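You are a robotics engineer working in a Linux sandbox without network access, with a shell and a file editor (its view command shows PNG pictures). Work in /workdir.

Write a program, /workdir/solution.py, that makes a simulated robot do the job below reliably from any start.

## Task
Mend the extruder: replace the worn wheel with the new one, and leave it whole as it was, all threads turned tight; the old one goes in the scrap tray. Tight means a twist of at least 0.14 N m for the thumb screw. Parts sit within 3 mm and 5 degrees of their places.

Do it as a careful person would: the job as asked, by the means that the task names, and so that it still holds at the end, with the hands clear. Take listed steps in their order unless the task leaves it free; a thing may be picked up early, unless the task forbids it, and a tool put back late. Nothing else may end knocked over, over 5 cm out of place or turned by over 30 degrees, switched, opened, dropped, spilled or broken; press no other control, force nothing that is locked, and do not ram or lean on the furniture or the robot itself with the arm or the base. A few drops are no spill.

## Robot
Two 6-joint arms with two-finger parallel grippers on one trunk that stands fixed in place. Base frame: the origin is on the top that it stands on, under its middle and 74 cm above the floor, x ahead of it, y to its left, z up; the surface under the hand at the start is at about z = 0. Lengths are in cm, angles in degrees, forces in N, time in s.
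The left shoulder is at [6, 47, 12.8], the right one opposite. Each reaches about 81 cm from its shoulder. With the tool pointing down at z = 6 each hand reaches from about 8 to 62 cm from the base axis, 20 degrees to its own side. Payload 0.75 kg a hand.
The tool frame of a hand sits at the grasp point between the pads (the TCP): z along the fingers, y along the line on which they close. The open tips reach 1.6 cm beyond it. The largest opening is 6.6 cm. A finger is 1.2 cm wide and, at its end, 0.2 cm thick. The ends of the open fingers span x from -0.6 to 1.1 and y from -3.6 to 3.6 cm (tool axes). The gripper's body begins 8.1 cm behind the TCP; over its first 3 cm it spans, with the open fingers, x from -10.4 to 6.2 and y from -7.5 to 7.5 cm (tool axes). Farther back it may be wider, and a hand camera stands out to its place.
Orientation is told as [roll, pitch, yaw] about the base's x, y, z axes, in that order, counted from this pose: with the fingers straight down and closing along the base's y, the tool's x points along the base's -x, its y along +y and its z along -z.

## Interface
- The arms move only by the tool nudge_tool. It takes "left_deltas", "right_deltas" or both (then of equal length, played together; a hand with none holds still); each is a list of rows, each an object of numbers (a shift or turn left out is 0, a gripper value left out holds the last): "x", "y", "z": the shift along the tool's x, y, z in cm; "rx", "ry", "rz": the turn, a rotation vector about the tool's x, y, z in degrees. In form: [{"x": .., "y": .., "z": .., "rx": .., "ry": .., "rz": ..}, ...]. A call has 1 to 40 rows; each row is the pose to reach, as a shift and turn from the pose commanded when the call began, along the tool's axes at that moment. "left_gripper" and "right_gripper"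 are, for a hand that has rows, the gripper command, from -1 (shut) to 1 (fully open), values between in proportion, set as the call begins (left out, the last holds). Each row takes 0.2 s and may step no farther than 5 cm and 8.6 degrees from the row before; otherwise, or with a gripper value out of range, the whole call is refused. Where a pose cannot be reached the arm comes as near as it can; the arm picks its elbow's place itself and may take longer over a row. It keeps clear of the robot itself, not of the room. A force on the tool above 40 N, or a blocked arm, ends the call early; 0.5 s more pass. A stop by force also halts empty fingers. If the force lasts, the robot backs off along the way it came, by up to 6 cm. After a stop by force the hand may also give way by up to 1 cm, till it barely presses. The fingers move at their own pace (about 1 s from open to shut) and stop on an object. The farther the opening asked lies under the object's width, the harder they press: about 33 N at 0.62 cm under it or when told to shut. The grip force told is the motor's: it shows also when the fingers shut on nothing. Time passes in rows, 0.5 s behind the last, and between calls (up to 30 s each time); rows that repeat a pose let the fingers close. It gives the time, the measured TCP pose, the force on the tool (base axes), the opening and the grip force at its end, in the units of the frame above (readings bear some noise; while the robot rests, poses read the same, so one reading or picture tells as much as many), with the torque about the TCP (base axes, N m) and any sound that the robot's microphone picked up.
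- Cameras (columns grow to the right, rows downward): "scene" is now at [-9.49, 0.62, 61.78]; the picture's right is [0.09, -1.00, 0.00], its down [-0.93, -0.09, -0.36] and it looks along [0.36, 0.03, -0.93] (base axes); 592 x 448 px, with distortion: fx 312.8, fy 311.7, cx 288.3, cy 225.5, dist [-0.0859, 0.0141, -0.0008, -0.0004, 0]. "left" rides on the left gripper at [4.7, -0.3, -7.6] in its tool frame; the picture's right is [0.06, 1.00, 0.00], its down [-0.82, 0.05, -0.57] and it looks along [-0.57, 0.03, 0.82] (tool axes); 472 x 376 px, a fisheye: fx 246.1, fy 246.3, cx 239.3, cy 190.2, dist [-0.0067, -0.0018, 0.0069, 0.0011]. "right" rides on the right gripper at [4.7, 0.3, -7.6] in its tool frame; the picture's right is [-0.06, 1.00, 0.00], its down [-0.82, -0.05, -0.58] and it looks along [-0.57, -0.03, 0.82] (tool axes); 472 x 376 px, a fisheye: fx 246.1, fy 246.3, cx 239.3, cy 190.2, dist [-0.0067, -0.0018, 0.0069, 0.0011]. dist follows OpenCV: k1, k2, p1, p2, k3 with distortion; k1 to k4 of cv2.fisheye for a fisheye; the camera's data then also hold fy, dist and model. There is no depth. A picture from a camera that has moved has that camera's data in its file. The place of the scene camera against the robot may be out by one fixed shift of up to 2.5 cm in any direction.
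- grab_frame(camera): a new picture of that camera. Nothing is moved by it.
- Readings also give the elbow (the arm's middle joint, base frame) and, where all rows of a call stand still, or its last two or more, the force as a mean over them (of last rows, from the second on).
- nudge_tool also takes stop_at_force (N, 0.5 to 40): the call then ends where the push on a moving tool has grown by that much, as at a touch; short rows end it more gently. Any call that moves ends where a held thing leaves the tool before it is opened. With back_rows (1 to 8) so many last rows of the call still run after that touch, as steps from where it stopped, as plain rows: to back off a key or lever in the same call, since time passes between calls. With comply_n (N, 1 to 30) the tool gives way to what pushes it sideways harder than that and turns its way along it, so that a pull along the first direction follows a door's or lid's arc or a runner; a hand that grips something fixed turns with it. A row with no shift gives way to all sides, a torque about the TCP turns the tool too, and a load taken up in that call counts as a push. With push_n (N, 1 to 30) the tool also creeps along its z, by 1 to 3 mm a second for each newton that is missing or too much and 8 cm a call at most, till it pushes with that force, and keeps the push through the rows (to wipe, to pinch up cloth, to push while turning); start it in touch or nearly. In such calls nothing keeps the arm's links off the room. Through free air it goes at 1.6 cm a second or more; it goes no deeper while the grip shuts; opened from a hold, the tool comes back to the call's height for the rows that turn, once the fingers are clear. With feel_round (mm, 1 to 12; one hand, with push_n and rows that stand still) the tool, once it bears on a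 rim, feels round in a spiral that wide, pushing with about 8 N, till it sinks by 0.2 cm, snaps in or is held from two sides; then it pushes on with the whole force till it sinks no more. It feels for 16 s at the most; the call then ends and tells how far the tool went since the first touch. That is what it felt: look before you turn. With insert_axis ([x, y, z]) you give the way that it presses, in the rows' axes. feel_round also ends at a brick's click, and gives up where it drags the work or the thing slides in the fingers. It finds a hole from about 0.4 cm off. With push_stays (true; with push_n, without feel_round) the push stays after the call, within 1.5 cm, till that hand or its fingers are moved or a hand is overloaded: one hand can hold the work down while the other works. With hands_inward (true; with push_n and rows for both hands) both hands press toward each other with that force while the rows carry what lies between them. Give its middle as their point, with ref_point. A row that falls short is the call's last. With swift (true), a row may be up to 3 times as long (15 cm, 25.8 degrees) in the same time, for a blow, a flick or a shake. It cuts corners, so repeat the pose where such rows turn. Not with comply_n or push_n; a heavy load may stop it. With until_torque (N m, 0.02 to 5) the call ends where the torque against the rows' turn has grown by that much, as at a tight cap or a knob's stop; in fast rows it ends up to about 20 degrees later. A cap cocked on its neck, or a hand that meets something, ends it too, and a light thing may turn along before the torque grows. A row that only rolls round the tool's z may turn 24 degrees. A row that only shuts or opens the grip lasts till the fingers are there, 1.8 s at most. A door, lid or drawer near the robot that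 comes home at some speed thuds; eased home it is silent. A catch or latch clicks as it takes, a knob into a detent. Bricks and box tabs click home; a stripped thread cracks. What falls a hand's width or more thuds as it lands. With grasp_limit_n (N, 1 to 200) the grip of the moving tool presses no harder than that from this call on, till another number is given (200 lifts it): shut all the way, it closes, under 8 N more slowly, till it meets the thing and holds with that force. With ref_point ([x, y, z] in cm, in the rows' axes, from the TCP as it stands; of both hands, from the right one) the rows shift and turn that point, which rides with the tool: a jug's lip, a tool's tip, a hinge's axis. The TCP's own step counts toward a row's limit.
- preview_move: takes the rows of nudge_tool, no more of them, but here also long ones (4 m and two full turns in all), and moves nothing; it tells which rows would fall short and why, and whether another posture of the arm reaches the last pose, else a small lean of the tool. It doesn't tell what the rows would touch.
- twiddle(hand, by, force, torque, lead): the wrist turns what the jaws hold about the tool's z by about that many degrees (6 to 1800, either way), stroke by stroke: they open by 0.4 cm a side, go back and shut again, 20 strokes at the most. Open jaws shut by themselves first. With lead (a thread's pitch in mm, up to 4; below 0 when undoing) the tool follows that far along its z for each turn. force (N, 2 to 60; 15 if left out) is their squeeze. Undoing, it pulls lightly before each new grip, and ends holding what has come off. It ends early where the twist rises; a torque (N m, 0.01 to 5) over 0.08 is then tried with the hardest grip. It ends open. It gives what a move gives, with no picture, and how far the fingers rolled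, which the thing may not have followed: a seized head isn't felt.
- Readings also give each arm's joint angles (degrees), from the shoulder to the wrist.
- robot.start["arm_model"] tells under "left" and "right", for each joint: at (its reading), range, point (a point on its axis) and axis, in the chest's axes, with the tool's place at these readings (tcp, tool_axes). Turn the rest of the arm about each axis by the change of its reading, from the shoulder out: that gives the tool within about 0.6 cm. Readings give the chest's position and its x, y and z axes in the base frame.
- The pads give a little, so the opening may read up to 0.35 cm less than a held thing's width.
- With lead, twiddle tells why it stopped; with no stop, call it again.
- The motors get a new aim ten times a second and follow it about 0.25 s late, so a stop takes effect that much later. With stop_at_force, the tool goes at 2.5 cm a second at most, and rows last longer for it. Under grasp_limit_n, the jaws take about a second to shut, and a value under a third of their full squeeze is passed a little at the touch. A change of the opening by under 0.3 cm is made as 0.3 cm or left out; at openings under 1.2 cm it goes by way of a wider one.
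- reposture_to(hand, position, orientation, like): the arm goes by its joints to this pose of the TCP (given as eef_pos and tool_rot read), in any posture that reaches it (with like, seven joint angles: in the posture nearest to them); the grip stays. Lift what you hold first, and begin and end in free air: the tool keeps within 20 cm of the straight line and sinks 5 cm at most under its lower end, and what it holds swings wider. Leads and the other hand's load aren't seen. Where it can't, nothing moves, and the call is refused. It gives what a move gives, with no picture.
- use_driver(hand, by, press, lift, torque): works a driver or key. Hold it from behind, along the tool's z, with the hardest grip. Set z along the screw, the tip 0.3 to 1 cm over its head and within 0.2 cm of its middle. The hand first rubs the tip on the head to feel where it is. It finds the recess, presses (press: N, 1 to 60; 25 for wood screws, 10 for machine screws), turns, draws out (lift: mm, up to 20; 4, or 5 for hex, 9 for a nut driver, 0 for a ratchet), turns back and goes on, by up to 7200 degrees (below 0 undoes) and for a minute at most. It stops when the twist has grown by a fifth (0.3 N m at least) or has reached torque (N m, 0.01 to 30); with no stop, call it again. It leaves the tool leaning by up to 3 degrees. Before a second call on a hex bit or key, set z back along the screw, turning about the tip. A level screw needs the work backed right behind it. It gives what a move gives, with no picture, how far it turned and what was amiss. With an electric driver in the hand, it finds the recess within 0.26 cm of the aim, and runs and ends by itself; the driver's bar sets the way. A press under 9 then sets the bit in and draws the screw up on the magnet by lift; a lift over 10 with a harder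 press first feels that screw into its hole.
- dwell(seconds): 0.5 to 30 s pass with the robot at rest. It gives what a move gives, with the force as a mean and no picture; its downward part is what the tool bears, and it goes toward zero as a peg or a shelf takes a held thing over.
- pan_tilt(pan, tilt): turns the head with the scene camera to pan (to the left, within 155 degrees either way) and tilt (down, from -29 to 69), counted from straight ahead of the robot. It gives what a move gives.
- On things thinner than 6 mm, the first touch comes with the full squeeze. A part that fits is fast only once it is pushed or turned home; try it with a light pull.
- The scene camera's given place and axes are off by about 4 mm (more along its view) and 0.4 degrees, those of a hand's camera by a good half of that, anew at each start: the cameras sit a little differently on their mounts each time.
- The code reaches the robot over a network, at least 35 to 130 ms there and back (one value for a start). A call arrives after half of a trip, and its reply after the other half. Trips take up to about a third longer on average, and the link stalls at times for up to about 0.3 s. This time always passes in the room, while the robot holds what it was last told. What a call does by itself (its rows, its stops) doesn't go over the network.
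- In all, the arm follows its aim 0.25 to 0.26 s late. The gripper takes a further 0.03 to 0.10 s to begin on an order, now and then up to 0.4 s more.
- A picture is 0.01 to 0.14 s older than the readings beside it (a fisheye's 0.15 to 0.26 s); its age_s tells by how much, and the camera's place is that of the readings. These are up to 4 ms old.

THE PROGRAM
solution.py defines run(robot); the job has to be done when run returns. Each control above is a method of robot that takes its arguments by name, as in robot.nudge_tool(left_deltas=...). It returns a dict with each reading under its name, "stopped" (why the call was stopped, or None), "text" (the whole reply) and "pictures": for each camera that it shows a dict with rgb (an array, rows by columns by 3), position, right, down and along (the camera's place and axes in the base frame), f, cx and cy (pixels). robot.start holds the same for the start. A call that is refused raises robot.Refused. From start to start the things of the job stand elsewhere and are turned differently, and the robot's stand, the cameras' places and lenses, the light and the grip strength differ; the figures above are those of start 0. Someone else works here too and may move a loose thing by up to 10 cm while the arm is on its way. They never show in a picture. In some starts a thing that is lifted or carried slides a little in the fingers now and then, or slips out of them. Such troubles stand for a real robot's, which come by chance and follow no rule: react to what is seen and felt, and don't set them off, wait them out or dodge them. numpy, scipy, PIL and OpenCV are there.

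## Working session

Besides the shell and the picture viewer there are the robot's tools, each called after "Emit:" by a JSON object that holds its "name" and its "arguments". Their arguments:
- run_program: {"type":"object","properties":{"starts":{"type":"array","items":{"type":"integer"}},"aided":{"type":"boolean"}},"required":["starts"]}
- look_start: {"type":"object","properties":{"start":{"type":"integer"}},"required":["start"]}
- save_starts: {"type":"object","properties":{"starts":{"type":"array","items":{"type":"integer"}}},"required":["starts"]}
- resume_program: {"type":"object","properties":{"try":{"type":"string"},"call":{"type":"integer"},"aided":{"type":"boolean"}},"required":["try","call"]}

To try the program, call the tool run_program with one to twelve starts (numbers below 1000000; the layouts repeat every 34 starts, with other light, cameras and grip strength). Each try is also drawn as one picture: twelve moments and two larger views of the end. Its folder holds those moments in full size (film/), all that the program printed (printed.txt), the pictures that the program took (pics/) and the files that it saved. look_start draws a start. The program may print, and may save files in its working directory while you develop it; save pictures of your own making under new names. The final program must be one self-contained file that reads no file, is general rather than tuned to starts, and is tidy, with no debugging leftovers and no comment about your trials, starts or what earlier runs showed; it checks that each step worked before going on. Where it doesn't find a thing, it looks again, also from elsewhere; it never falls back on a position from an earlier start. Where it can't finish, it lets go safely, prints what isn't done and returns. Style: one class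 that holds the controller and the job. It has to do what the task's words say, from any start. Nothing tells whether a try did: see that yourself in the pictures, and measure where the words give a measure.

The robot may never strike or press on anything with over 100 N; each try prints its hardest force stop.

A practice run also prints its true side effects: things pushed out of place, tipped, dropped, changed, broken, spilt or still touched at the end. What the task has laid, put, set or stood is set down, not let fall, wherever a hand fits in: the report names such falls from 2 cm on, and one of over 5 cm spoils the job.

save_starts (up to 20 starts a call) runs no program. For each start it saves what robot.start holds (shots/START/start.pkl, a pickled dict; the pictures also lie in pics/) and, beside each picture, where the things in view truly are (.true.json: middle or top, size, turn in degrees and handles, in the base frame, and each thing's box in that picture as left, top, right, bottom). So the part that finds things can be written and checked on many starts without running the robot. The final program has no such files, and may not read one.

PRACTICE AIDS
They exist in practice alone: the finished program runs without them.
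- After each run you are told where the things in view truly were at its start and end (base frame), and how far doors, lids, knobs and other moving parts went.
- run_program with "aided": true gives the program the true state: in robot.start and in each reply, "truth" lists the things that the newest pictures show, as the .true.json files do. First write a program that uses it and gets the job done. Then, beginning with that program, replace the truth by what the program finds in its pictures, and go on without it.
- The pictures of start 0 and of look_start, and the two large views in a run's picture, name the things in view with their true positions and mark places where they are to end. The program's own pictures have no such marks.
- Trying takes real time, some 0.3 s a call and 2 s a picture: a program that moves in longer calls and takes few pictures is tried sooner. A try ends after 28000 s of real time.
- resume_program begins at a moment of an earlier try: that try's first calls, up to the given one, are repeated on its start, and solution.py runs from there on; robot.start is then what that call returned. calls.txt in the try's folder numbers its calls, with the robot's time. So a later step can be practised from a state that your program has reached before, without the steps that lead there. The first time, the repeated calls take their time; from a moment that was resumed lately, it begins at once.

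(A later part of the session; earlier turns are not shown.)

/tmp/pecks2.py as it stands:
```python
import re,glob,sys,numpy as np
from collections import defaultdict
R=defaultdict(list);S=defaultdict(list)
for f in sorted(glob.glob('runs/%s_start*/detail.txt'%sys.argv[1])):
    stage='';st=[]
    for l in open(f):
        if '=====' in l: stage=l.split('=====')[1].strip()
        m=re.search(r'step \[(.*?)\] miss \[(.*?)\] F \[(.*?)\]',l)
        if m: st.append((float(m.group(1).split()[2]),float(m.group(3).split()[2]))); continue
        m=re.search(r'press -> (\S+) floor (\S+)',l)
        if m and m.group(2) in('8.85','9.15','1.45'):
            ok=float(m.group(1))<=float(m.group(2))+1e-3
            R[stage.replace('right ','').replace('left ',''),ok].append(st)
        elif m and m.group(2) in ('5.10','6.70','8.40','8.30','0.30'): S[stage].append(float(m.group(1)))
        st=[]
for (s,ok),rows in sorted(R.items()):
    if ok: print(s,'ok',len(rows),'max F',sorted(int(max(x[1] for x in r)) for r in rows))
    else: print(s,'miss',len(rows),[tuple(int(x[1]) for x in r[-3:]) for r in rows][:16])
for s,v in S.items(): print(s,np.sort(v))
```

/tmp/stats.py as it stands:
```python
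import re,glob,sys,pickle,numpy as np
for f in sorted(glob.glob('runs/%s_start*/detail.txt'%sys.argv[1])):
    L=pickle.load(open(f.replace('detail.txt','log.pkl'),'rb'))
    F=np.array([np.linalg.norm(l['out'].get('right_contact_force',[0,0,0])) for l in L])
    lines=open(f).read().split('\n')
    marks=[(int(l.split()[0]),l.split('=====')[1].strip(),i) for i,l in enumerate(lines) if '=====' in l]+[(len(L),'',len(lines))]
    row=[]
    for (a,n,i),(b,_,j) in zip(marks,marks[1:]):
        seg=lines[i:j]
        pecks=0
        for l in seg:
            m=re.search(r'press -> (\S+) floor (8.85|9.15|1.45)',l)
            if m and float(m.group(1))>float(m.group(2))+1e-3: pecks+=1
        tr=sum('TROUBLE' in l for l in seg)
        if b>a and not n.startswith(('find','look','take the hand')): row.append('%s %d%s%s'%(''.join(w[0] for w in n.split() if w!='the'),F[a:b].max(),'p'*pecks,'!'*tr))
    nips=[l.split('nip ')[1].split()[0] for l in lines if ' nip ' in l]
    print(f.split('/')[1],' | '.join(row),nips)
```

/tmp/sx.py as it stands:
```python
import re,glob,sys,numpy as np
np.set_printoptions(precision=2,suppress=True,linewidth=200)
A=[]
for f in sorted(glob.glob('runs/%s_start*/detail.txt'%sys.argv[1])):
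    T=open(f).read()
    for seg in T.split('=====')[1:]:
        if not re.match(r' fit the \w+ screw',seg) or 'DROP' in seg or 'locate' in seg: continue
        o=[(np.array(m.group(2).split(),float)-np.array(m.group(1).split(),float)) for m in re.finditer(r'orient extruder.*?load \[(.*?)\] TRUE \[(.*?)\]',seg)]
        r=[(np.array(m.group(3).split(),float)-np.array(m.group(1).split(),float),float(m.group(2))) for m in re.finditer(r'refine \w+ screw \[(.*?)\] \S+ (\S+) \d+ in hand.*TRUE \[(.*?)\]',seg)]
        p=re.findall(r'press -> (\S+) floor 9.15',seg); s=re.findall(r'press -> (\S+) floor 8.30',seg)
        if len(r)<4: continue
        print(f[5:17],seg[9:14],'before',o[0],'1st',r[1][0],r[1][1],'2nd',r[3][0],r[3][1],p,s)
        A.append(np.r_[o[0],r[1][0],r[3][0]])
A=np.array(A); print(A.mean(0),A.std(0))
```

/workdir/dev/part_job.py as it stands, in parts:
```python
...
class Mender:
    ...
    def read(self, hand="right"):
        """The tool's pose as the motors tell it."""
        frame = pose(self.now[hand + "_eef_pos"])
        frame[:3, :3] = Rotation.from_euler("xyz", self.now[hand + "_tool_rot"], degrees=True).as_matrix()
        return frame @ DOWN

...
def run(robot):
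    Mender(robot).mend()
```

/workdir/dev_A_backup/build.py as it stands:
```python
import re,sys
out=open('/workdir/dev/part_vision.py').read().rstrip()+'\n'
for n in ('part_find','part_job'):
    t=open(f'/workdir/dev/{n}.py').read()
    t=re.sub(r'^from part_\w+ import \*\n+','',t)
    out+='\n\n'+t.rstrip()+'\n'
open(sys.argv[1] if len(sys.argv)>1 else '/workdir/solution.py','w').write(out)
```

```bash
cd /workdir; python3 /tmp/stats.py 041; python3 /tmp/sx.py 041; python3 /tmp/drift.py 041; python3 /tmp/pecks2.py 041
```

```text
041_start119 tors 17 | tols 11 | tob 10 | tog 12 | pwwit 9 | fnw 22 | fg 12 | fb 16 | frs 15 | fls 11 | trs 9 | tls 12 ['0.33', '0.32']
041_start120 tors 18 | tols 13 | tob 16 | tog 8 | pwwit 6 | fnw 15 | fg 14p | fb 14 | frs 14 | fls 11 | trs 8 | tls 10 ['0.29', '0.31']
041_start121 tors 19 | tols 21p | tob 13 | tog 24 | pwwit 10 | fnw 16 | fg 27 | fb 15 | frs 13 | fls 14 | trs 16 | tls 10 ['0.03', '0.30', '0.33']
041_start122 tors 15ppp | tols 17 | tob 8 | tog 17 | pwwit 8 | fnw 15 | fg 16 | fb 16 | frs 13 | fls 11 | trs 8 | tls 13 ['0.30', '0.30']
041_start123 tors 15 | tols 17 | tob 14 | tog 25 | pwwit 8 | fnw 20p | fg 15 | fb 11 | frs 15 | fls 15p | trs 10 | tls 11 ['0.30', '0.33']
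041_start124 tors 10 | tols 17 | tob 15 | tog 9 | pwwit 7 | fnw 16 | fg 11 | fb 15 | frs 14 | fls 12 | trs 9 | tls 11 ['0.29', '0.32']
041_start125 tors 13 | tols 17 | tob 12 | tog 11 | pwwit 7 | fnw 17 | fg 11 | fb 18p | frs 16 | fls 13 | trs 13 | tls 13 ['0.31', '0.29']
041_start126 tors 19 | tols 13 | tob 15 | tog 12 | pwwit 9 | fnw 15! | fg 14 | fb 14 | frs 10 | fls 14 | trs 12 | tls 17 ['0.30', '0.04', '0.05', '0.27']
041_start127 tors 18p | tols 19p | tob 7 | tog 15 | pwwit 7 | fnw 14! | fg 16 | fb 14 | frs 15p | fls 14 | trs 14 | tls 17 ['0.29', '0.04', '0.04', '0.05', '0.29']
041_start128 tors 11 | tols 19 | tob 14 | tog 11 | pwwit 9 | fnw 15p | fg 16 | fb 12 | frs 16 | fls 16 | trs 13 | tls 11 ['0.32', '0.29']
041_start119 right before [0.   0.04 0.08] 1st [0.29 0.17 0.07] 0.48 2nd [0.   0.04 0.05] 0.68 ['8.91'] ['8.63']
041_start119 left  before [ 0.09  0.02 -0.02] 1st [0.46 0.28 0.17] 0.58 2nd [ 0.1   0.02 -0.03] 0.19 ['8.64'] ['8.64']
041_start120 right before [ 0.    0.07 -0.05] 1st [-0.16  0.   -0.16] 0.65 2nd [ 0.04  0.07 -0.04] 0.76 ['9.13'] ['8.61']
041_start120 left  before [ 0.    0.02 -0.14] 1st [-0.15  0.14 -0.18] 0.76 2nd [-0.01  0.02 -0.14] 0.18 ['9.14'] ['8.76']
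041_start121 right before [-0.02 -0.02  0.08] 1st [ 0.28 -0.05 -0.23] 0.58 2nd [-0.03 -0.02  0.05] 0.85 ['9.07'] ['8.60']
041_start121 left  before [0.07 0.11 0.05] 1st [ 0.31  0.08 -0.03] 0.55 2nd [0.07 0.11 0.05] 0.21 ['9.03'] ['8.62']
041_start122 right before [ 0.01  0.05 -0.04] 1st [ 0.05  0.02 -0.09] 0.55 2nd [ 0.02  0.05 -0.06] 0.73 ['9.00'] ['8.59']
041_start122 left  before [-0.19 -0.01 -0.1 ] 1st [ 0.04  0.09 -0.19] 0.71 2nd [-0.2  -0.01 -0.1 ] 0.19 ['8.73'] ['8.74']
041_start123 right before [0.08 0.01 0.06] 1st [0.37 0.12 0.03] 0.55 2nd [0.07 0.02 0.03] 0.73 ['8.84'] ['8.52']
041_start123 left  before [0.09 0.08 0.01] 1st [0.5  0.26 0.01] 0.55 2nd [0.09 0.09 0.02] 0.15 ['9.42', '8.86'] ['8.54']
041_start124 right before [-0.07  0.02  0.03] 1st [0.22 0.19 0.05] 0.55 2nd [-0.05  0.02  0.03] 0.76 ['9.03'] ['8.65']
041_start124 left  before [-0.08  0.07 -0.09] 1st [0.36 0.2  0.12] 0.59 2nd [-0.05  0.07 -0.1 ] 0.25 ['8.84'] ['8.68']
041_start125 right before [-0.05  0.07  0.01] 1st [0.19 0.15 0.03] 0.48 2nd [-0.02  0.06 -0.02] 0.82 ['8.80'] ['8.60']
041_start125 left  before [-0.18  0.2  -0.1 ] 1st [ 0.26  0.14 -0.17] 0.73 2nd [-0.21  0.2  -0.1 ] 0.13 ['8.90'] ['8.74']
041_start126 right before [0.06 0.   0.08] 1st [-0.22 -0.16 -0.11] 0.58 2nd [0.05 0.   0.06] 0.82 ['9.11'] ['8.57']
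041_start126 left  before [0.04 0.09 0.09] 1st [-0.17 -0.08 -0.07] 0.53 2nd [0.04 0.09 0.09] 0.16 ['9.13'] ['8.59']
041_start127 right before [ 0.03 -0.02  0.  ] 1st [ 0.04 -0.03 -0.05] 0.52 2nd [ 0.02 -0.02 -0.03] 0.67 ['9.46', '8.93'] ['8.61']
041_start127 left  before [ 0.    0.01 -0.07] 1st [ 0.12  0.02 -0.1 ] 0.59 2nd [-0.02  0.01 -0.05] 0.74 ['8.95'] ['8.68']
041_start128 right before [ 0.03 -0.11  0.12] 1st [-0.39 -0.14  0.04] 0.26 2nd [ 0.03 -0.12  0.06] 0.68 ['8.88'] ['8.57']
041_start128 left  before [-0.02  0.08 -0.05] 1st [-0.41 -0.08 -0.1 ] 0.61 2nd [-0.05  0.08 -0.02] 0.79 ['8.96'] ['8.68']
[-0.01  0.04 -0.    0.1   0.07 -0.05 -0.01  0.04 -0.01] [0.08 0.06 0.07 0.27 0.13 0.11 0.08 0.06 0.06]
take out the right screw
   0 14 [-0.2  -0.03 -0.12] [0.1  0.05 0.07]
   1 14 [-0.11 -0.01 -0.01] [0.09 0.06 0.06]
   2 12 [-0.05  0.01  0.04] [0.07 0.05 0.06]
   3 11 [-0.1   0.   -0.02] [0.1  0.05 0.07]
   4 7 [-0.09 -0.01 -0.01] [0.05 0.04 0.02]
   per run [ 0.02 -0.06  0.01 -0.13  0.   -0.15 -0.16 -0.13 -0.11 -0.06]
take out the left screw
   0 12 [-0.17 -0.01 -0.08] [0.07 0.03 0.07]
   1 12 [-0.11 -0.   -0.03] [0.09 0.05 0.07]
   2 12 [-0.14  0.    0.01] [0.06 0.04 0.09]
   3 10 [-0.1  -0.02 -0.03] [0.08 0.05 0.04]
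   4 6 [-0.05 -0.03  0.05] [0.06 0.04 0.02]
   per run [ 0.01 -0.06 -0.17 -0.14 -0.01 -0.06 -0.17 -0.1  -0.15 -0.1 ]
fit the new wheel
   0 12 [-0.01  0.01 -0.07] [0.06 0.06 0.14]
   1 12 [-0.    0.01  0.01] [0.07 0.06 0.09]
   2 12 [ 0.01  0.   -0.01] [0.07 0.06 0.08]
   3 10 [-0.01  0.01  0.05] [0.06 0.05 0.08]
   per run [-0.07  0.02 -0.05  0.01  0.05 -0.01  0.06  0.05 -0.13  0.02]
fit the gear
   0 11 [-0.03  0.   -0.11] [0.08 0.06 0.08]
   1 11 [-0.02  0.01 -0.  ] [0.06 0.07 0.11]
   2 11 [-0.01  0.   -0.01] [0.06 0.05 0.11]
   3 9 [-0.02  0.    0.02] [0.03 0.02 0.11]
   4 7 [-0.03  0.02 -0.  ] [0.03 0.02 0.04]
   per run [-0.02  0.06 -0.05 -0.05  0.03 -0.01 -0.02 -0.02 -0.03 -0.05]
fit the bridge
   0 11 [-0.04  0.   -0.08] [0.09 0.04 0.12]
   1 11 [-0.01 -0.01  0.03] [0.05 0.04 0.12]
   2 9 [-0.01 -0.02 -0.07] [0.05 0.05 0.06]
   3 7 [-0.   -0.    0.04] [0.04 0.03 0.09]
   4 4 [-0.02 -0.01 -0.12] [0.02 0.03 0.06]
   per run [-0.03  0.03  0.03  0.01  0.02 -0.02 -0.05  0.03 -0.03 -0.03]
fit the right screw
   0 11 [-0.03 -0.01 -0.  ] [0.09 0.06 0.14]
   1 11 [-0.04 -0.04  0.01] [0.06 0.07 0.06]
   2 10 [ 0.03 -0.03  0.06] [0.05 0.03 0.07]
   3 8 [-0.02  0.02 -0.02] [0.03 0.07 0.08]
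   per run [-0.01  0.01  0.05 -0.05  0.03 -0.   -0.   -0.03 -0.06 -0.03]
fit the left screw
   0 11 [0.   0.03 0.01] [0.08 0.08 0.13]
   1 11 [-0.02  0.04 -0.04] [0.04 0.08 0.12]
   2 10 [0.03 0.01 0.08] [0.04 0.03 0.09]
   3 7 [ 0.02  0.03 -0.02] [0.05 0.05 0.12]
   4 5 [-0.04  0.04  0.01] [0.03 0.04 0.12]
   per run [ 0.01  0.02 -0.05 -0.01  0.02  0.03  0.   -0.02 -0.03  0.01]
fit the bridge miss 1 [(0, 2, 8)]
fit the bridge ok 10 max F [1, 2, 2, 2, 5, 6, 9, 11, 14, 15]
fit the gear miss 1 [(0, 0, 5)]
fit the gear ok 10 max F [1, 1, 2, 2, 2, 2, 2, 2, 2, 4]
fit the new wheel miss 2 [(1, 2, 6), (0, -1, 8)]
fit the new wheel ok 10 max F [1, 2, 2, 2, 2, 2, 2, 2, 2, 3]
fit the screw miss 2 [(0, 1, 8), (1, 1, 14)]
fit the screw ok 20 max F [1, 1, 1, 1, 1, 1, 1, 2, 2, 2, 2, 2, 2, 2, 2, 2, 2, 2, 3, 7]
take out the screw miss 6 [(2, 2, 21), (0, 1, 9), (0, 2, 13), (0, 6, 8), (1, 1, 5), (2, 1, 19)]
take out the screw ok 20 max F [2, 2, 2, 2, 2, 2, 2, 2, 2, 2, 2, 2, 2, 2, 2, 2, 2, 3, 3, 3]
take out the right screw [0.53 0.58 0.58 0.58 0.59 0.61 0.61 0.61 0.68 0.72]
take out the left screw [0.43 0.47 0.55 0.58 0.6  0.6  0.6  0.6  0.6  0.64]
fit the new wheel [5.34 5.39 5.39 5.42 5.42 5.44 5.45 5.49 5.59 5.6 ]
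fit the gear [6.97 7.   7.   7.01 7.01 7.02 7.04 7.05 7.07 7.12]
fit the bridge [8.66 8.7  8.73 8.76 8.77 8.79 8.81 8.81 8.82 8.83]
fit the right screw [8.52 8.57 8.57 8.59 8.6  8.6  8.61 8.61 8.63 8.65]
fit the left screw [8.54 8.59 8.62 8.64 8.68 8.68 8.68 8.74 8.74 8.76]
```

```bash
cd /workdir; grep -h TEXT runs/04[01]_start*/detail.txt | cut -c12-200 | sed -E 's/[-0-9.]+/N/g' | sort | uniq -c | sort -rn | head -20; for f in runs/0{39,40,41}_start*/detail.txt; do echo -n "$(grep -c 'floor 7.30' $f) "; done; echo; cat runs/041_start124/printed.txt; ls runs/041_start124 | head -30
```

```text
      1 TEXT ['stopped in row N (right hand): the held thing left the tool; the commanded pose is now the measured one']
1 4 1 1 1 6 1 1 1 1 2 1 1 1 1 1 5 2 1 1 1 1 1 1 1 1 1 
The extruder is mended.
calls.txt
detail.txt
film
film.png
log.pkl
pics
printed.txt
solution.py
state_find_the_extruder.pkl
state_fit_the_bridge.pkl
state_fit_the_gear.pkl
state_fit_the_left_screw.pkl
state_fit_the_new_wheel.pkl
state_fit_the_right_screw.pkl
state_look_over_the_top.pkl
state_put_the_worn_wheel_in_the_tray.pkl
state_take_off_the_bridge.pkl
state_take_off_the_gear.pkl
state_take_out_the_left_screw.pkl
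state_take_out_the_right_screw.pkl
state_take_the_hand_away.pkl
state_tighten_the_left_screw.pkl
state_tighten_the_right_screw.pkl
```

View /workdir/runs/041_start124/film.png

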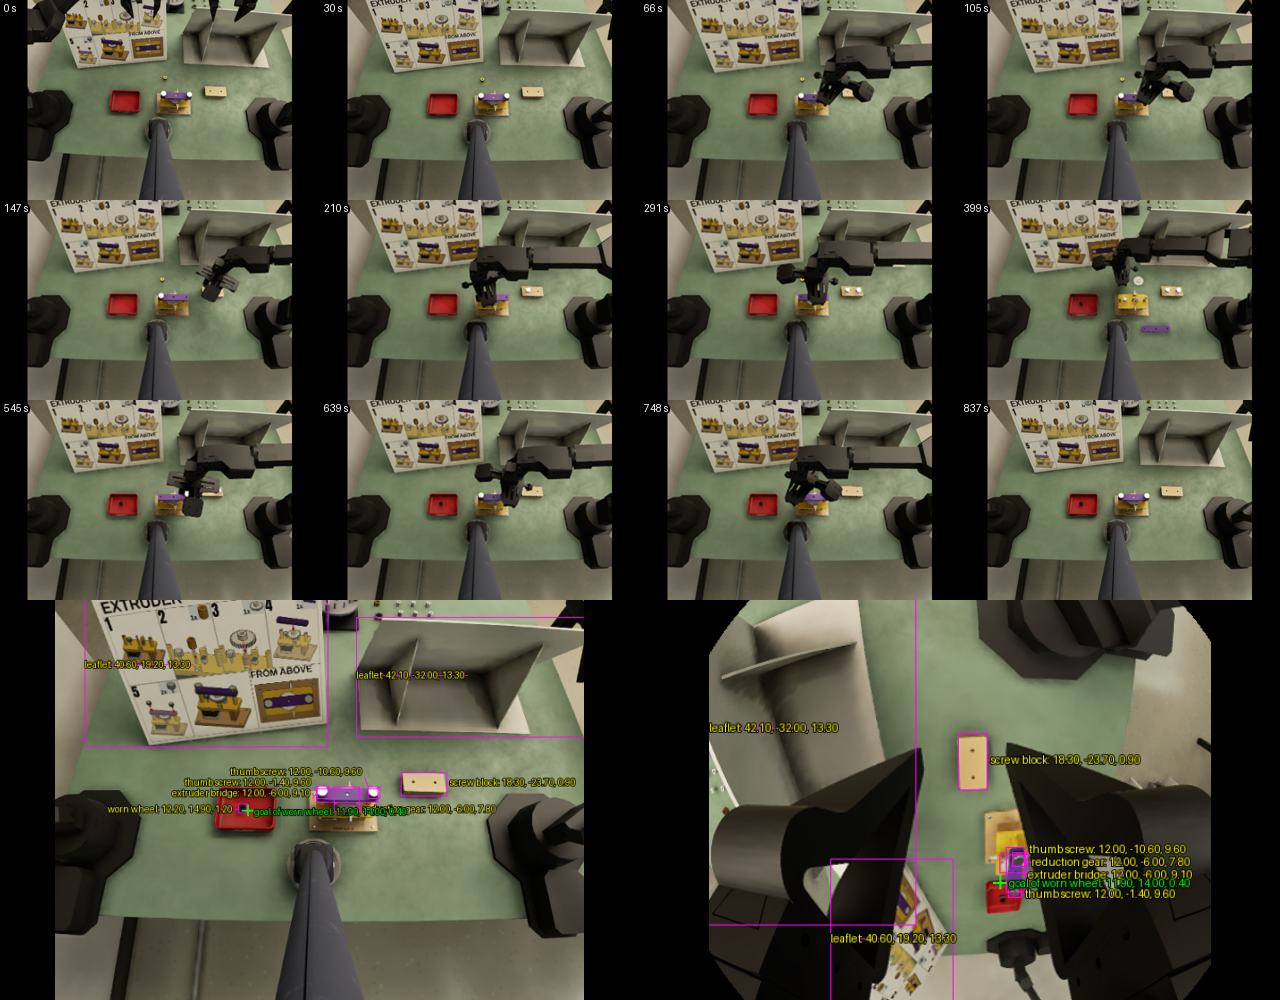

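```bash
cd /workdir; ls -d runs/0[2-4]*_start* | wc -l; grep -H -E "left the (tool|fingers)" runs/0[2-4]*_start*/printed.txt | cut -c1-170; for f in $(grep -l -E "TEXT.*left the tool" runs/0[3-4]*_start*/detail.txt); do echo $f; grep -B3 -A12 -E "TEXT.*left the tool" $f | grep -v refine | cut -c1-170 | head -14; done
```

```text
119
runs/027_start3/printed.txt: 107   198 TEXT ['heard: thud', 'stopped in row 6 (right hand): the held thing left the tool; the commanded pose is now the measured one']
runs/027_start3/printed.txt:take off the bridge: stopped in row 6 (right hand): the held thing left the tool; the commanded pose is now the measured one
runs/028_start6/printed.txt: 146   252 TEXT ['stopped in row 3 (right hand): the held thing left the tool; the commanded pose is now the measured one']
runs/028_start6/printed.txt:take off the gear: stopped in row 3 (right hand): the held thing left the tool; the commanded pose is now the measured one
runs/029_start27/printed.txt:take off the bridge: stopped in row 2 (right hand): the held thing left the tool; the commanded pose is now the measured one
runs/029_start27/printed.txt:fit the gear: stopped in row 2 (right hand): the held thing left the tool; the commanded pose is now the measured one
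runs/040_start115/printed.txt:take off the gear: stopped in row 3 (right hand): the held thing left the tool; the commanded pose is now the measured one
runs/040_start115/detail.txt
 257   361   step [0.03 0.26 9.71] miss [-0.03 -0.23 -0.38] F [-0.3 -0.3 -3.2]
 258   362   step [ 0.04  0.11 10.63] miss [-0.03 -0.1  -0.12] F [ 0.3 -0.6 -2.8]
 259   362 choose [ 10.   -19.72   2.39] yaw 90 axis [ 0.    0.01 -1.  ] cost 7.2 crowd 0.0 strain 0.0 1040 options 0.0 s
 263   369 TEXT ['stopped in row 3 (right hand): the held thing left the tool; the commanded pose is now the measured one']
 263   369 TROUBLE stopped in row 3 (right hand): the held thing left the tool; the commanded pose is now the measured one
 267   374 orient extruder [ 0.19  0.02 16.41] err [-1.01  0.25 -0.33  1.42 -0.16  1.68] fit 0.95 250
 267   374 locate gear
 268   374 sight gear 0.05 [-5.9  -0.65  0.  ] TRUE [ -1.8 -14.2   0. ] -80.0 0
 270   376 sight gear 0.04 [-5.9  -0.65  0.  ] TRUE [ -1.8 -14.2   0. ] -80.0 0
 274   382 sight gear 0.96 [ -1.82 -14.22   0.  ] TRUE [ -1.8 -14.2   0. ] -80.0 0
 274   382 located gear 0 [ -1.82 -14.22   0.  ] 
 274   382 ===== put the worn wheel in the tray
 278   387 orient extruder [ 0.05  0.15 16.81] err [-1.07  0.34 -0.49  1.47 -0.11  1.52] fit 0.96 259
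 280   389 orient extruder [ 0.1   0.56 13.91] err [-1.04  0.4  -0.55  1.42 -0.01  1.66] fit 0.96 219
```

```bash
cd /workdir; for r in 027_start3 028_start6 029_start27; do echo == $r; ls runs/$r | head -20 | tr '\n' ' '; grep -v -E "  step|refine" runs/$r/printed.txt | grep -B3 -A10 "left the tool" | cut -c1-200 | head -24; tail -2 runs/$r/printed.txt | cut -c1-200; done; sed -n 255,268p runs/040_start115/calls.txt | cut -c1-200
```

```text
== 027_start3
calls.txt film film.png log.pkl pics printed.txt solution.py state_find_the_extruder.pkl state_let_go.pkl state_look_over_the_top.pkl state_put_the_worn_wheel_in_the_tray.pkl state_take_off_the_bridge.pkl state_take_off_the_gear.pkl state_take_the_hand_away.pkl state_undo_the_first_screw.pkl state_undo_the_second_screw.pkl   99   188 orient [-0.03  0.43 12.47] err [-0.23  0.09 -0.39  2.4   0.5   0.17] fit 0.99 267
 102   192 close bridge 2.26 32.9 moved [ 0.01  0.01 -0.03] F [-0.63  0.3   6.59]
 105   194 choose [  1.99 -15.75   1.62] yaw 90 axis [ 0. -0. -1.] cost 7.0 clear 2.2
 107   198 TEXT ['heard: thud', 'stopped in row 6 (right hand): the held thing left the tool; the commanded pose is now the measured one']
take off the bridge: stopped in row 6 (right hand): the held thing left the tool; the commanded pose is now the measured one
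 107   198 ===== take off the gear
 109   200 orient [-0.13  0.34 15.62] err [-0.2   0.12 -0.46  2.33  0.57  0.25] fit 0.98 257
 111   201 orient [-0.1   0.43 12.81] err [-0.17  0.22 -0.61  2.29  0.67  0.27] fit 0.99 236
 114   205 close gear 1.68 33.1 moved [-0.01  0.01 -0.03] F [-0.42  0.33  5.97]
 119   210 choose [ 22.04 -11.66   2.38] yaw 89 axis [-0.  0. -1.] cost 6.3 clear 2.1
 127   220 press -> False
 128   222 let go gear [10.78 -6.43  0.01]
 129   223 ===== put the worn wheel in the tray
 131   225 orient [-0.01 -0.11 15.16] err [-0.19  0.08 -0.43  2.4   0.52  0.21] fit 0.98 236
 133   227 orient [ 0.04  0.41 12.52] err [-0.21  0.23 -0.63  2.36  0.72  0.23] fit 0.99 231
 354   316 ===== take the hand away
Not done: put the worn wheel in the tray, fit the new wheel, fit the gear, fit the bridge, tighten the first screw, tighten the second screw
== 028_start6
calls.txt film film.png log.pkl pics printed.txt solution.py state_find_the_extruder.pkl state_fit_the_bridge.pkl state_fit_the_gear.pkl state_fit_the_new_wheel.pkl state_let_go.pkl state_look_over_the_top.pkl state_put_the_worn_wheel_in_the_tray.pkl state_take_off_the_bridge.pkl state_take_off_the_gear.pkl state_take_the_hand_away.pkl state_tighten_the_first_screw.pkl state_tighten_the_second_screw.pkl state_undo_the_first_screw.pkl  132   235 orient [-0.11  0.47 12.65] err [ 1.88 -0.09 -0.06 -0.9   0.94 -1.61] fit 0.99 236
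 137   241 close gear 1.68 32.8 moved [-0.    0.06  0.06] F [ 0.13  2.62 -0.47]
 142   245 choose [ 22.01 -13.58   2.47] yaw 90 axis [ 0.    0.01 -1.  ] cost 11.0 clear 1.8
 146   252 TEXT ['stopped in row 3 (right hand): the held thing left the tool; the commanded pose is now the measured one']
take off the gear: stopped in row 3 (right hand): the held thing left the tool; the commanded pose is now the measured one
 147   254 ===== put the worn wheel in the tray
 149   256 orient [-0.06 -0.29 15.6 ] err [ 1.87 -0.07 -0.13 -0.86  1.   -1.63] fit 0.99 246
 151   257 orient [ 0.02  0.65 13.02] err [ 1.9  -0.02 -0.19 -0.95  1.03 -1.61] fit 0.99 219
 155   262 close worn wheel 1.34 33.0 moved [ 0.04 -0.02  0.04] F [ 0.57  4.78 -0.06]
 163   270 sight tray 0.23 [ 0.28 20.63  0.  ] TRUE [ 0.   20.    0.05] -90.0 0
 165   272 sight tray 0.23 [ 0.3  23.03  0.  ] TRUE [ 0.   20.    0.05] -90.0 0
 168   278 sight tray 0.73 [-0.12 20.23  0.  ] TRUE [ 0.   20.    0.05] -90.0 0
 169   278 choose [10.2  13.51  2.41] yaw 90 axis [-0.    0.51 -0.86] cost 7.5 clear 3.0
 180   294 press -> False
 181   296 let go worn wheel [-0.52 20.08  0.73]
 438   647 ===== take the hand away
The extruder is mended.
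== 029_start27
calls.txt film film.png pics printed.txt solution.py take off the bridge: stopped in row 2 (right hand): the held thing left the tool; the commanded pose is now the measured one
fit the gear: the gear is not where it was
fit the gear: the gear does not go onto the shaft
fit the gear: stopped in row 2 (right hand): the held thing left the tool; the commanded pose is now the measured one
fit the gear: the gear is not to be seen
Not done: fit the gear, fit the bridge, tighten the first screw, tighten the second screw
fit the gear: the gear is not to be seen
Not done: fit the gear, fit the bridge, tighten the first screw, tighten the second screw
255 359.3 s nudge_tool
256 360.3 s nudge_tool
257 361.3 s nudge_tool
258 362.3 s nudge_tool
259 363.1 s preview_move
260 364.1 s nudge_tool
261 365.9 s nudge_tool
262 367.5 s nudge_tool
263 369.0 s nudge_tool
264 370.0 s nudge_tool
265 371.8 s nudge_tool
266 373.6 s nudge_tool
267 373.7 s grab_frame
268 373.9 s grab_frame
```

```bash
cd /workdir; grep -L "is mended" runs/0[2-4]*_start*/printed.txt | tr '\n' ' '; echo; ls -d runs/*_start{3,6,27} | tr '\n' ' '; echo; for f in runs/029_start*/printed.txt; do echo "$f: $(head -3 $f | cut -c1-90 | tr '\n' '|')"; done
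```

```text
runs/020_start1/printed.txt runs/021_start1/printed.txt runs/022_start1/printed.txt runs/023_start1/printed.txt runs/024_start1/printed.txt runs/025_start33/printed.txt runs/027_start2/printed.txt runs/027_start3/printed.txt runs/029_start24/printed.txt runs/029_start27/printed.txt runs/030_start24/printed.txt runs/031_start1/printed.txt runs/031_start5/printed.txt runs/032_start33/printed.txt runs/033_start10/printed.txt runs/033_start13/printed.txt runs/033_start16/printed.txt runs/033_start17/printed.txt runs/033_start19/printed.txt runs/033_start2/printed.txt runs/033_start21/printed.txt runs/033_start26/printed.txt runs/033_start4/printed.txt runs/033_start5/printed.txt runs/033_start8/printed.txt runs/033_start9/printed.txt runs/034_start27/printed.txt runs/034_start33/printed.txt runs/034_start9/printed.txt runs/035_start26/printed.txt runs/035_start27/printed.txt runs/035_start29/printed.txt runs/035_start30/printed.txt runs/035_start31/printed.txt runs/035_start33/printed.txt runs/035_start6/printed.txt runs/035_start9/printed.txt runs/037_start2/printed.txt runs/037_start4/printed.txt runs/037_start5/printed.txt runs/038_start17/printed.txt runs/038_start18/printed.txt runs/038_start2/printed.txt runs/038_start5/printed.txt 
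runs/027_start3 runs/028_start6 runs/029_start27 runs/034_start27 runs/034_start3 runs/034_start6 runs/035_start27 runs/035_start6 runs/036_start27 runs/036_start6 
runs/029_start17/printed.txt: The extruder is mended.|
runs/029_start18/printed.txt: The extruder is mended.|
runs/029_start19/printed.txt: The extruder is mended.|
runs/029_start20/printed.txt: The extruder is mended.|
runs/029_start21/printed.txt: The extruder is mended.|
runs/029_start22/printed.txt: tighten the first screw: stopped in row 10 (right hand): the force on the tool passed its |The extruder is mended.|
runs/029_start23/printed.txt: The extruder is mended.|
runs/029_start24/printed.txt: take off the bridge: the arm fell short|take off the bridge: the arm fell short|take off the bridge: the arm fell short|
runs/029_start25/printed.txt: The extruder is mended.|
runs/029_start26/printed.txt: The extruder is mended.|
runs/029_start27/printed.txt: take off the bridge: stopped in row 2 (right hand): the held thing left the tool; the comm|fit the gear: the gear is not where it was|fit the gear: the gear does not go onto the shaft|
runs/029_start28/printed.txt: The extruder is mended.|
```

Emit:
{"name": "run_program", "arguments": {"starts": [3,6,24,27], "aided": true}}

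```text
start 3: the program ran to its end; ended at 819 s after 675 calls; force stops 0; side effects: none; picture: runs/042_start3/film.png
truly, at the start (base frame, cm): new wheel middle [12.0, -16.5, 0.8], turned -86.0 degrees; reduction gear middle [12.0, -6.0, 7.8], turned -90.0 degrees; extruder bridge middle [12.0, -6.0, 9.1], turned -90.0 degrees; thumb screw middle [12.0, -1.4, 9.6], turned -90.0 degrees; thumb screw middle [12.0, -10.6, 9.6], turned -90.0 degrees; scrap top [12.0, 14.0, 0.4], turned -90.0 degrees; leaflet middle [42.1, -32.0, 13.3], turned 90.0 degrees; screw block middle [18.0, -24.0, 0.9], turned -90.0 degrees; leaflet middle [32.3, 21.8, 13.3], turned -85.0 degrees; thumb nut middle [64.0, -34.5, 0.7], turned 90.0 degrees; thick ball bearing middle [66.5, -18.5, 0.4], turned 90.0 degrees
truly, at the end (base frame, cm): reduction gear middle [12.0, -6.0, 7.8], turned -91.0 degrees; extruder bridge middle [12.0, -6.0, 9.1], turned -90.0 degrees; thumb screw middle [12.0, -1.4, 9.6], turned -43.0 degrees; thumb screw middle [12.0, -10.6, 9.6], turned 129.0 degrees; worn wheel middle [12.1, 12.7, 1.2], turned -90.0 degrees; scrap top [12.1, 14.1, 0.4], turned -90.0 degrees; leaflet middle [32.3, 21.8, 13.3], turned -85.0 degrees; leaflet middle [42.1, -32.0, 13.3], turned 90.0 degrees; screw block middle [18.2, -23.9, 0.9], turned -89.0 degrees
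The extruder is mended.

start 6: the program ran to its end; ended at 928 s after 740 calls; force stops 0; side effects: none; picture: runs/042_start6/film.png
truly, at the start (base frame, cm): new wheel middle [20.8, -8.6, 0.8], turned -151.0 degrees; reduction gear middle [12.0, -6.0, 7.8], turned -90.0 degrees; extruder bridge middle [12.0, -6.0, 9.1], turned -90.0 degrees; thumb screw middle [12.0, -1.4, 9.6], turned -90.0 degrees; thumb screw middle [12.0, -10.6, 9.6], turned -90.0 degrees; scrap top [12.0, 14.0, 0.4], turned -90.0 degrees; leaflet middle [42.1, -32.0, 13.3], turned 90.0 degrees; leaflet middle [35.8, 25.7, 13.3], turned -98.0 degrees; screw block middle [18.0, -24.0, 0.9], turned -90.0 degrees; scrap tray middle [12.0, 14.0, 1.3], turned -90.0 degrees; belt pulley middle [60.0, 9.0, 0.8], turned 90.0 degrees
truly, at the end (base frame, cm): new wheel middle [12.0, -6.0, 6.2], turned -77.0 degrees; reduction gear middle [12.0, -6.0, 7.8], turned -91.0 degrees; extruder bridge middle [12.0, -6.0, 9.1], turned -90.0 degrees; thumb screw middle [12.0, -1.4, 9.6], turned -59.0 degrees; thumb screw middle [12.0, -10.6, 9.6], turned 142.0 degrees; worn wheel middle [11.9, 12.7, 1.2], turned -89.0 degrees; scrap top [12.2, 14.1, 0.4], turned -90.0 degrees; leaflet middle [42.1, -32.0, 13.3], turned 90.0 degrees; screw block middle [17.9, -23.9, 0.9], turned -91.0 degrees; leaflet middle [35.8, 25.7, 13.3], turned -98.0 degrees
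take off the bridge: stopped in row 5 (right hand): the held thing left the tool; the commanded pose is now the measured one
The extruder is mended.

start 24: the program ran to its end; ended at 850 s after 697 calls; force stops 0; side effects: none; picture: runs/042_start24/film.png
truly, at the start (base frame, cm): new wheel middle [22.8, -16.3, 0.8], turned -14.0 degrees; reduction gear middle [12.0, -6.0, 7.8], turned -90.0 degrees; extruder bridge middle [12.0, -6.0, 9.1], turned -90.0 degrees; thumb screw middle [12.0, -1.4, 9.6], turned -90.0 degrees; thumb screw middle [12.0, -10.6, 9.6], turned -90.0 degrees; scrap top [12.0, 14.0, 0.4], turned -90.0 degrees; leaflet middle [42.1, -32.0, 13.3], turned 90.0 degrees; leaflet middle [41.6, 15.7, 13.3], turned -89.0 degrees; screw block middle [18.0, -24.0, 0.9], turned -90.0 degrees; scrap tray middle [12.0, 14.0, 1.3], turned -90.0 degrees; thick ball bearing middle [66.5, -18.5, 0.4], turned 90.0 degrees
truly, at the end (base frame, cm): new wheel middle [12.0, -6.0, 6.2], turned -14.0 degrees; reduction gear middle [12.0, -6.0, 7.8], turned -89.0 degrees; extruder bridge middle [12.0, -6.0, 9.1], turned -90.0 degrees; thumb screw middle [12.0, -1.4, 9.6], turned -46.0 degrees; thumb screw middle [12.0, -10.6, 9.6], turned 148.0 degrees; worn wheel middle [11.7, 12.6, 1.2], turned -91.0 degrees; scrap top [12.0, 14.1, 0.4], turned -90.0 degrees; leaflet middle [42.1, -32.0, 13.3], turned 90.0 degrees; screw block middle [18.2, -23.7, 0.9], turned -91.0 degrees; leaflet middle [41.6, 15.7, 13.3], turned -89.0 degrees
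The extruder is mended.

start 27: the program ran to its end; ended at 814 s after 706 calls; force stops 0; side effects: none; picture: runs/042_start27/film.png
truly, at the start (base frame, cm): new wheel middle [8.1, 5.2, 0.8], turned -44.0 degrees; reduction gear middle [12.0, -6.0, 7.8], turned -90.0 degrees; extruder bridge middle [12.0, -6.0, 9.1], turned -90.0 degrees; thumb screw middle [12.0, -1.4, 9.6], turned -90.0 degrees; thumb screw middle [12.0, -10.6, 9.6], turned -90.0 degrees; scrap top [12.0, 14.0, 0.4], turned -90.0 degrees; leaflet middle [38.6, 25.0, 13.3], turned -99.0 degrees; leaflet middle [42.1, -32.0, 13.3], turned 90.0 degrees; screw block middle [18.0, -24.0, 0.9], turned -90.0 degrees; scrap tray middle [12.0, 14.0, 1.3], turned -90.0 degrees
truly, at the end (base frame, cm): reduction gear middle [12.0, -6.0, 7.8], turned -91.0 degrees; extruder bridge middle [12.0, -6.0, 9.1], turned -90.0 degrees; thumb screw middle [12.0, -1.4, 9.6], turned 124.0 degrees; thumb screw middle [12.0, -10.6, 9.6], turned 125.0 degrees; worn wheel middle [11.8, 12.9, 1.2], turned -90.0 degrees; scrap top [12.0, 14.1, 0.4], turned -90.0 degrees; leaflet middle [42.1, -32.0, 13.3], turned 90.0 degrees; screw block middle [18.1, -23.9, 0.9], turned -91.0 degrees; leaflet middle [38.6, 25.0, 13.3], turned -99.0 degrees
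The extruder is mended.
```

```bash
cd /workdir; python3 /tmp/stats.py 042; grep -B5 -A12 -E "TEXT.*left the tool" runs/042_start6/detail.txt | grep -v refine | cut -c1-170; grep -H -A3 -E "DROP (gear|bridge)" runs/03*_start*/detail.txt | grep -E "DROP" | cut -c1-120 | while read l; do f=$(echo $l | cut -d: -f1); echo "$l  => $(tail -1 ${f%detail.txt}printed.txt | cut -c1-60)"; done
```

```text
042_start24 tors 12 | tols 15 | tob 9 | tog 8 | pwwit 7 | fnw 15 | fg 15 | fb 16 | frs 11p | fls 13p | trs 14 | tls 10 ['0.31', '0.29']
042_start27 tors 14 | tols 21 | tob 14 | tog 12 | pwwit 8 | fnw 15p | fg 15 | fb 16 | frs 13 | fls 14pp | trs 13 | tls 11 ['0.31', '0.28']
042_start3 tors 11 | tols 20 | tob 20 | tog 16 | pwwit 8 | fnw 14 | fg 15 | fb 20 | frs 13 | fls 14 | trs 10 | tls 15 ['0.30', '0.07', '0.31']
042_start6 tors 15 | tols 20pp | tob 5! | tog 10 | pwwit 8 | fnw 10 | fg 15pp | fb 15 | frs 15p | fls 14 | trs 11 | tls 13 ['0.29', '0.31']
 213   318 orient extruder [-0.02  0.63 13.28] err [ 1.97 -0.05 -0.23 -0.9   1.02 -2.07] fit 0.98 169
 220   326 close bridge 2.25 32.7 moved [-0.01 -0.08  0.05] F [ 0.44  3.01 -0.23]
 221   328   step [0.01 0.11 9.36] miss [-0.01 -0.11  0.14] F [-0.1  0.1 -3.7]
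 222   329   step [ 0.    0.05 10.21] miss [-0.   -0.04 -0.05] F [ 0.  -0.1 -2.9]
 223   329 choose [  2.   -19.72   1.77] yaw 91 axis [-0.  0. -1.] cost 8.3 crowd 0.0 strain 0.0 1040 options 0.0 s
 226   335 TEXT ['stopped in row 5 (right hand): the held thing left the tool; the commanded pose is now the measured one']
 226   335 TROUBLE stopped in row 5 (right hand): the held thing left the tool; the commanded pose is now the measured one
 230   340 orient extruder [-0.67  0.44 16.59] err [ 1.96  0.04 -0.34 -0.91  1.09 -2.01] fit 0.97 272
 230   340 locate bridge
 231   340 sight bridge 0.00 [-19.09   6.02   0.  ] TRUE [ -8.6 -13.8   0. ] -88.0 0
 233   342 sight bridge 0.13 [-12.08  -6.29   0.  ] TRUE [ -8.6 -13.8   0. ] -88.0 0
 237   349 sight bridge 0.98 [ -8.59 -13.94   0.  ] TRUE [ -8.6 -13.8   0. ] -88.0 0
 237   349 located bridge 0 [ -8.59 -13.94   0.  ] 
 237   349 ===== take off the gear
 241   356 orient extruder [-0.04  0.2  16.52] err [ 2.04  0.15 -0.46 -0.97  1.21 -1.91] fit 0.99 277
 243   357 orient extruder [-0.01  0.37 14.13] err [ 2.01  0.07 -0.37 -0.94  1.14 -1.95] fit 0.98 249
 248   363 close gear 1.68 32.8 moved [0.02 0.1  0.08] F [-0.72 -4.87 -0.02]
 249   365   step [0.   0.02 7.94] miss [-0.01 -0.02 -0.14] F [ 0.1 -0.5 -3. ]
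runs/033_start13/detail.txt: 161   253 DROP bridge [21.02 -5.94 15.23]  => new wheel [16.8, 2.2, 0.8] -9.0 0; reduction gear [6.5, -15.
runs/033_start13/detail.txt: 177   271 DROP gear [  5.08 -18.14  15.04]  => new wheel [16.8, 2.2, 0.8] -9.0 0; reduction gear [6.5, -15.
runs/033_start17/detail.txt: 133   218 DROP bridge [20.71 -5.99 15.02]  => new wheel [30.6, -19.1, 0.7] -94.0 90; reduction gear [6.4, 
runs/033_start17/detail.txt: 147   233 DROP gear [  4.5  -19.12  15.2 ]  => new wheel [30.6, -19.1, 0.7] -94.0 90; reduction gear [6.4, 
runs/033_start19/detail.txt: 151   250 DROP bridge [20.74 -5.96 15.02]  => new wheel [25.0, -22.7, 0.7] 36.0 90; reduction gear [17.7, 
runs/033_start19/detail.txt: 165   265 DROP gear [20.29 -9.19 15.05]  => new wheel [25.0, -22.7, 0.7] 36.0 90; reduction gear [17.7, 
runs/033_start2/detail.txt: 162   246 DROP bridge [  7.76 -13.88  15.11]  => new wheel [5.2, -18.9, 0.7] -102.0 90; reduction gear [7.9, 
runs/033_start2/detail.txt: 178   263 DROP gear [  4.72 -18.86  15.37]  => new wheel [5.2, -18.9, 0.7] -102.0 90; reduction gear [7.9, 
runs/033_start21/detail.txt: 152   239 DROP bridge [17.62 -5.93 14.95]  => new wheel [14.2, -34.3, 0.7] -119.0 90; reduction gear [21.5
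runs/033_start21/detail.txt: 167   254 DROP gear [18.71 -8.36 15.11]  => new wheel [14.2, -34.3, 0.7] -119.0 90; reduction gear [21.5
runs/033_start4/detail.txt: 152   239 DROP bridge [17.41 -5.9  14.97]  => new wheel [6.0, -16.1, 0.8] -121.0 0; reduction gear [-0.2, 
runs/033_start4/detail.txt: 166   254 DROP gear [  8.21 -12.04  14.97]  => new wheel [6.0, -16.1, 0.8] -121.0 0; reduction gear [-0.2, 
runs/033_start5/detail.txt: 161   259 DROP bridge [  8.91 -12.14  15.09]  => reduction gear [19.2, -1.8, 0.8] 108.0 0; extruder bridge [9
runs/033_start5/detail.txt: 179   278 DROP gear [19.67 -9.07 15.13]  => reduction gear [19.2, -1.8, 0.8] 108.0 0; extruder bridge [9
runs/033_start8/detail.txt: 165   252 DROP bridge [20.66 -5.98 15.26]  => new wheel [24.6, 25.8, 0.7] -136.0 90; the hand has no way t
runs/033_start8/detail.txt: 184   271 DROP gear [  7.55 -14.48  15.25]  => new wheel [24.6, 25.8, 0.7] -136.0 90; the hand has no way t
runs/037_start1/detail.txt: 360   456 DROP gear [-7.92 -7.52 13.83]  => The extruder is mended.
runs/037_start12/detail.txt: 228   315 DROP gear [-4.77 -9.8  13.54]  => The extruder is mended.
runs/037_start7/detail.txt: 470   591 DROP bridge [ 9.24 -3.04 13.44]  => The extruder is mended.
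runs/037_start8/detail.txt: 229   310 DROP bridge [10.69 -1.99 14.82]  => The extruder is mended.
```

```bash
cd /workdir; awk 'length>120{print FILENAME":"FNR": "length": "$0}' dev/part_vision.py dev/part_find.py dev/part_job.py; python3 - <<'E'
import ast,subprocess,re
subprocess.run(['python3','dev/build.py','/tmp/sol.py'])
t=open('/tmp/sol.py').read(); tree=ast.parse(t)
names=[n.name for n in ast.walk(tree) if isinstance(n,ast.FunctionDef)]+[x.id for n in tree.body if isinstance(n,ast.Assign) for tg in n.targets for x in ast.walk(tg) if isinstance(x,ast.Name)]
print('unused',[n for n in names if len(re.findall(r'\b%s\b'%n,t))<2], len(t.splitlines()))
print('no doc',[n.name for n in ast.walk(tree) if isinstance(n,ast.FunctionDef) and not ast.get_docstring(n) and n.end_lineno-n.lineno>5])
E
```

```text
dev/part_find.py:24: 121:     """Where on the green top, or on another floor, some solids' stuffs show best: their pose and a score from 0 to 1."""
dev/part_job.py:21: 124: MAST = [rod(0, 0, 4.7, 0, 6.2), rod(0, 0, 3.2, 6.2, 12.5)] + [rod(3 - 0.37 * z, 0, 2.6, z, z + 4) for z in range(12, 52, 4)]
dev/part_job.py:112: 124:         self.bridge = thing("bridge", BRIDGE, home=socket(self.extruder, 0, 8.7, TIP), width=2.27, opening=3.8, height=0.65)
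dev/part_job.py:121: 121:         self.things = [self.extruder, self.tray, self.block, self.bridge, self.gear, self.worn, self.wheel, *self.screws]
dev/part_job.py:322: 122:         return [(t.model, t.frame) for t in self.things if t.frame is not None and t not in without] + [(MAST, np.eye(4))]
dev/part_job.py:327: 124:         covered = sum(hidden(carry(inv(frame), points.reshape(-1, 3)), carry(inv(frame), view.camera[:3, 3]), model, margin)
dev/part_job.py:404: 123:         near = (np.linalg.norm(GRID - known[:2, 3], axis=2) < within) & (np.linalg.norm(GRID - self.shoulder, axis=2) < 72)
dev/part_job.py:460: 124:                 least = np.minimum(least, np.maximum(plan_distance(solid, x, y), np.maximum(z - solid.top, solid.foot - z)))
dev/part_job.py:472: 123:         return abs(reach - np.clip(reach, *EASY_REACH)) + max(abs(wrap(self.bearing(goal) - yaw_of(goal))) - WRIST + 10, 0)
dev/part_job.py:481: 121:         queue = sorted((cost + 3 * sum(map(self.strain, goals)), False, k) for k, (cost, goals, _) in enumerate(options))
dev/part_job.py:508: 125:                     options.append((cost + 20 * crowding, [place @ inv(self.in_hand)] + [place @ again] * bool(tilt), place))
dev/part_job.py:564: 125:                 options.append((abs(wrap(yaw_of(under))) / 30 + abs(lean - tilt) / 2, [frame @ grasp], (frame, tilt, grasp)))
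dev/part_job.py:624: 125:         The arm creeps outward when it presses. A screw goes in with the pads in line with the arm, so as not to tip in them.
dev/part_job.py:784: 125:         found = SimpleNamespace(frame=inv(view.camera) @ level(near.frame[:3, 3], yaw + wrap(yaw_of(near.frame) - yaw, 180)))
unused ['run', '__init__'] 1303
no doc ['finger_model', '__init__', 'jacobian', 'close_on', 'take_off', 'take_up', 'set_down', 'reach_screw', 'undo', 'scrap', 'tighten', 'attempt', 'mend']
```

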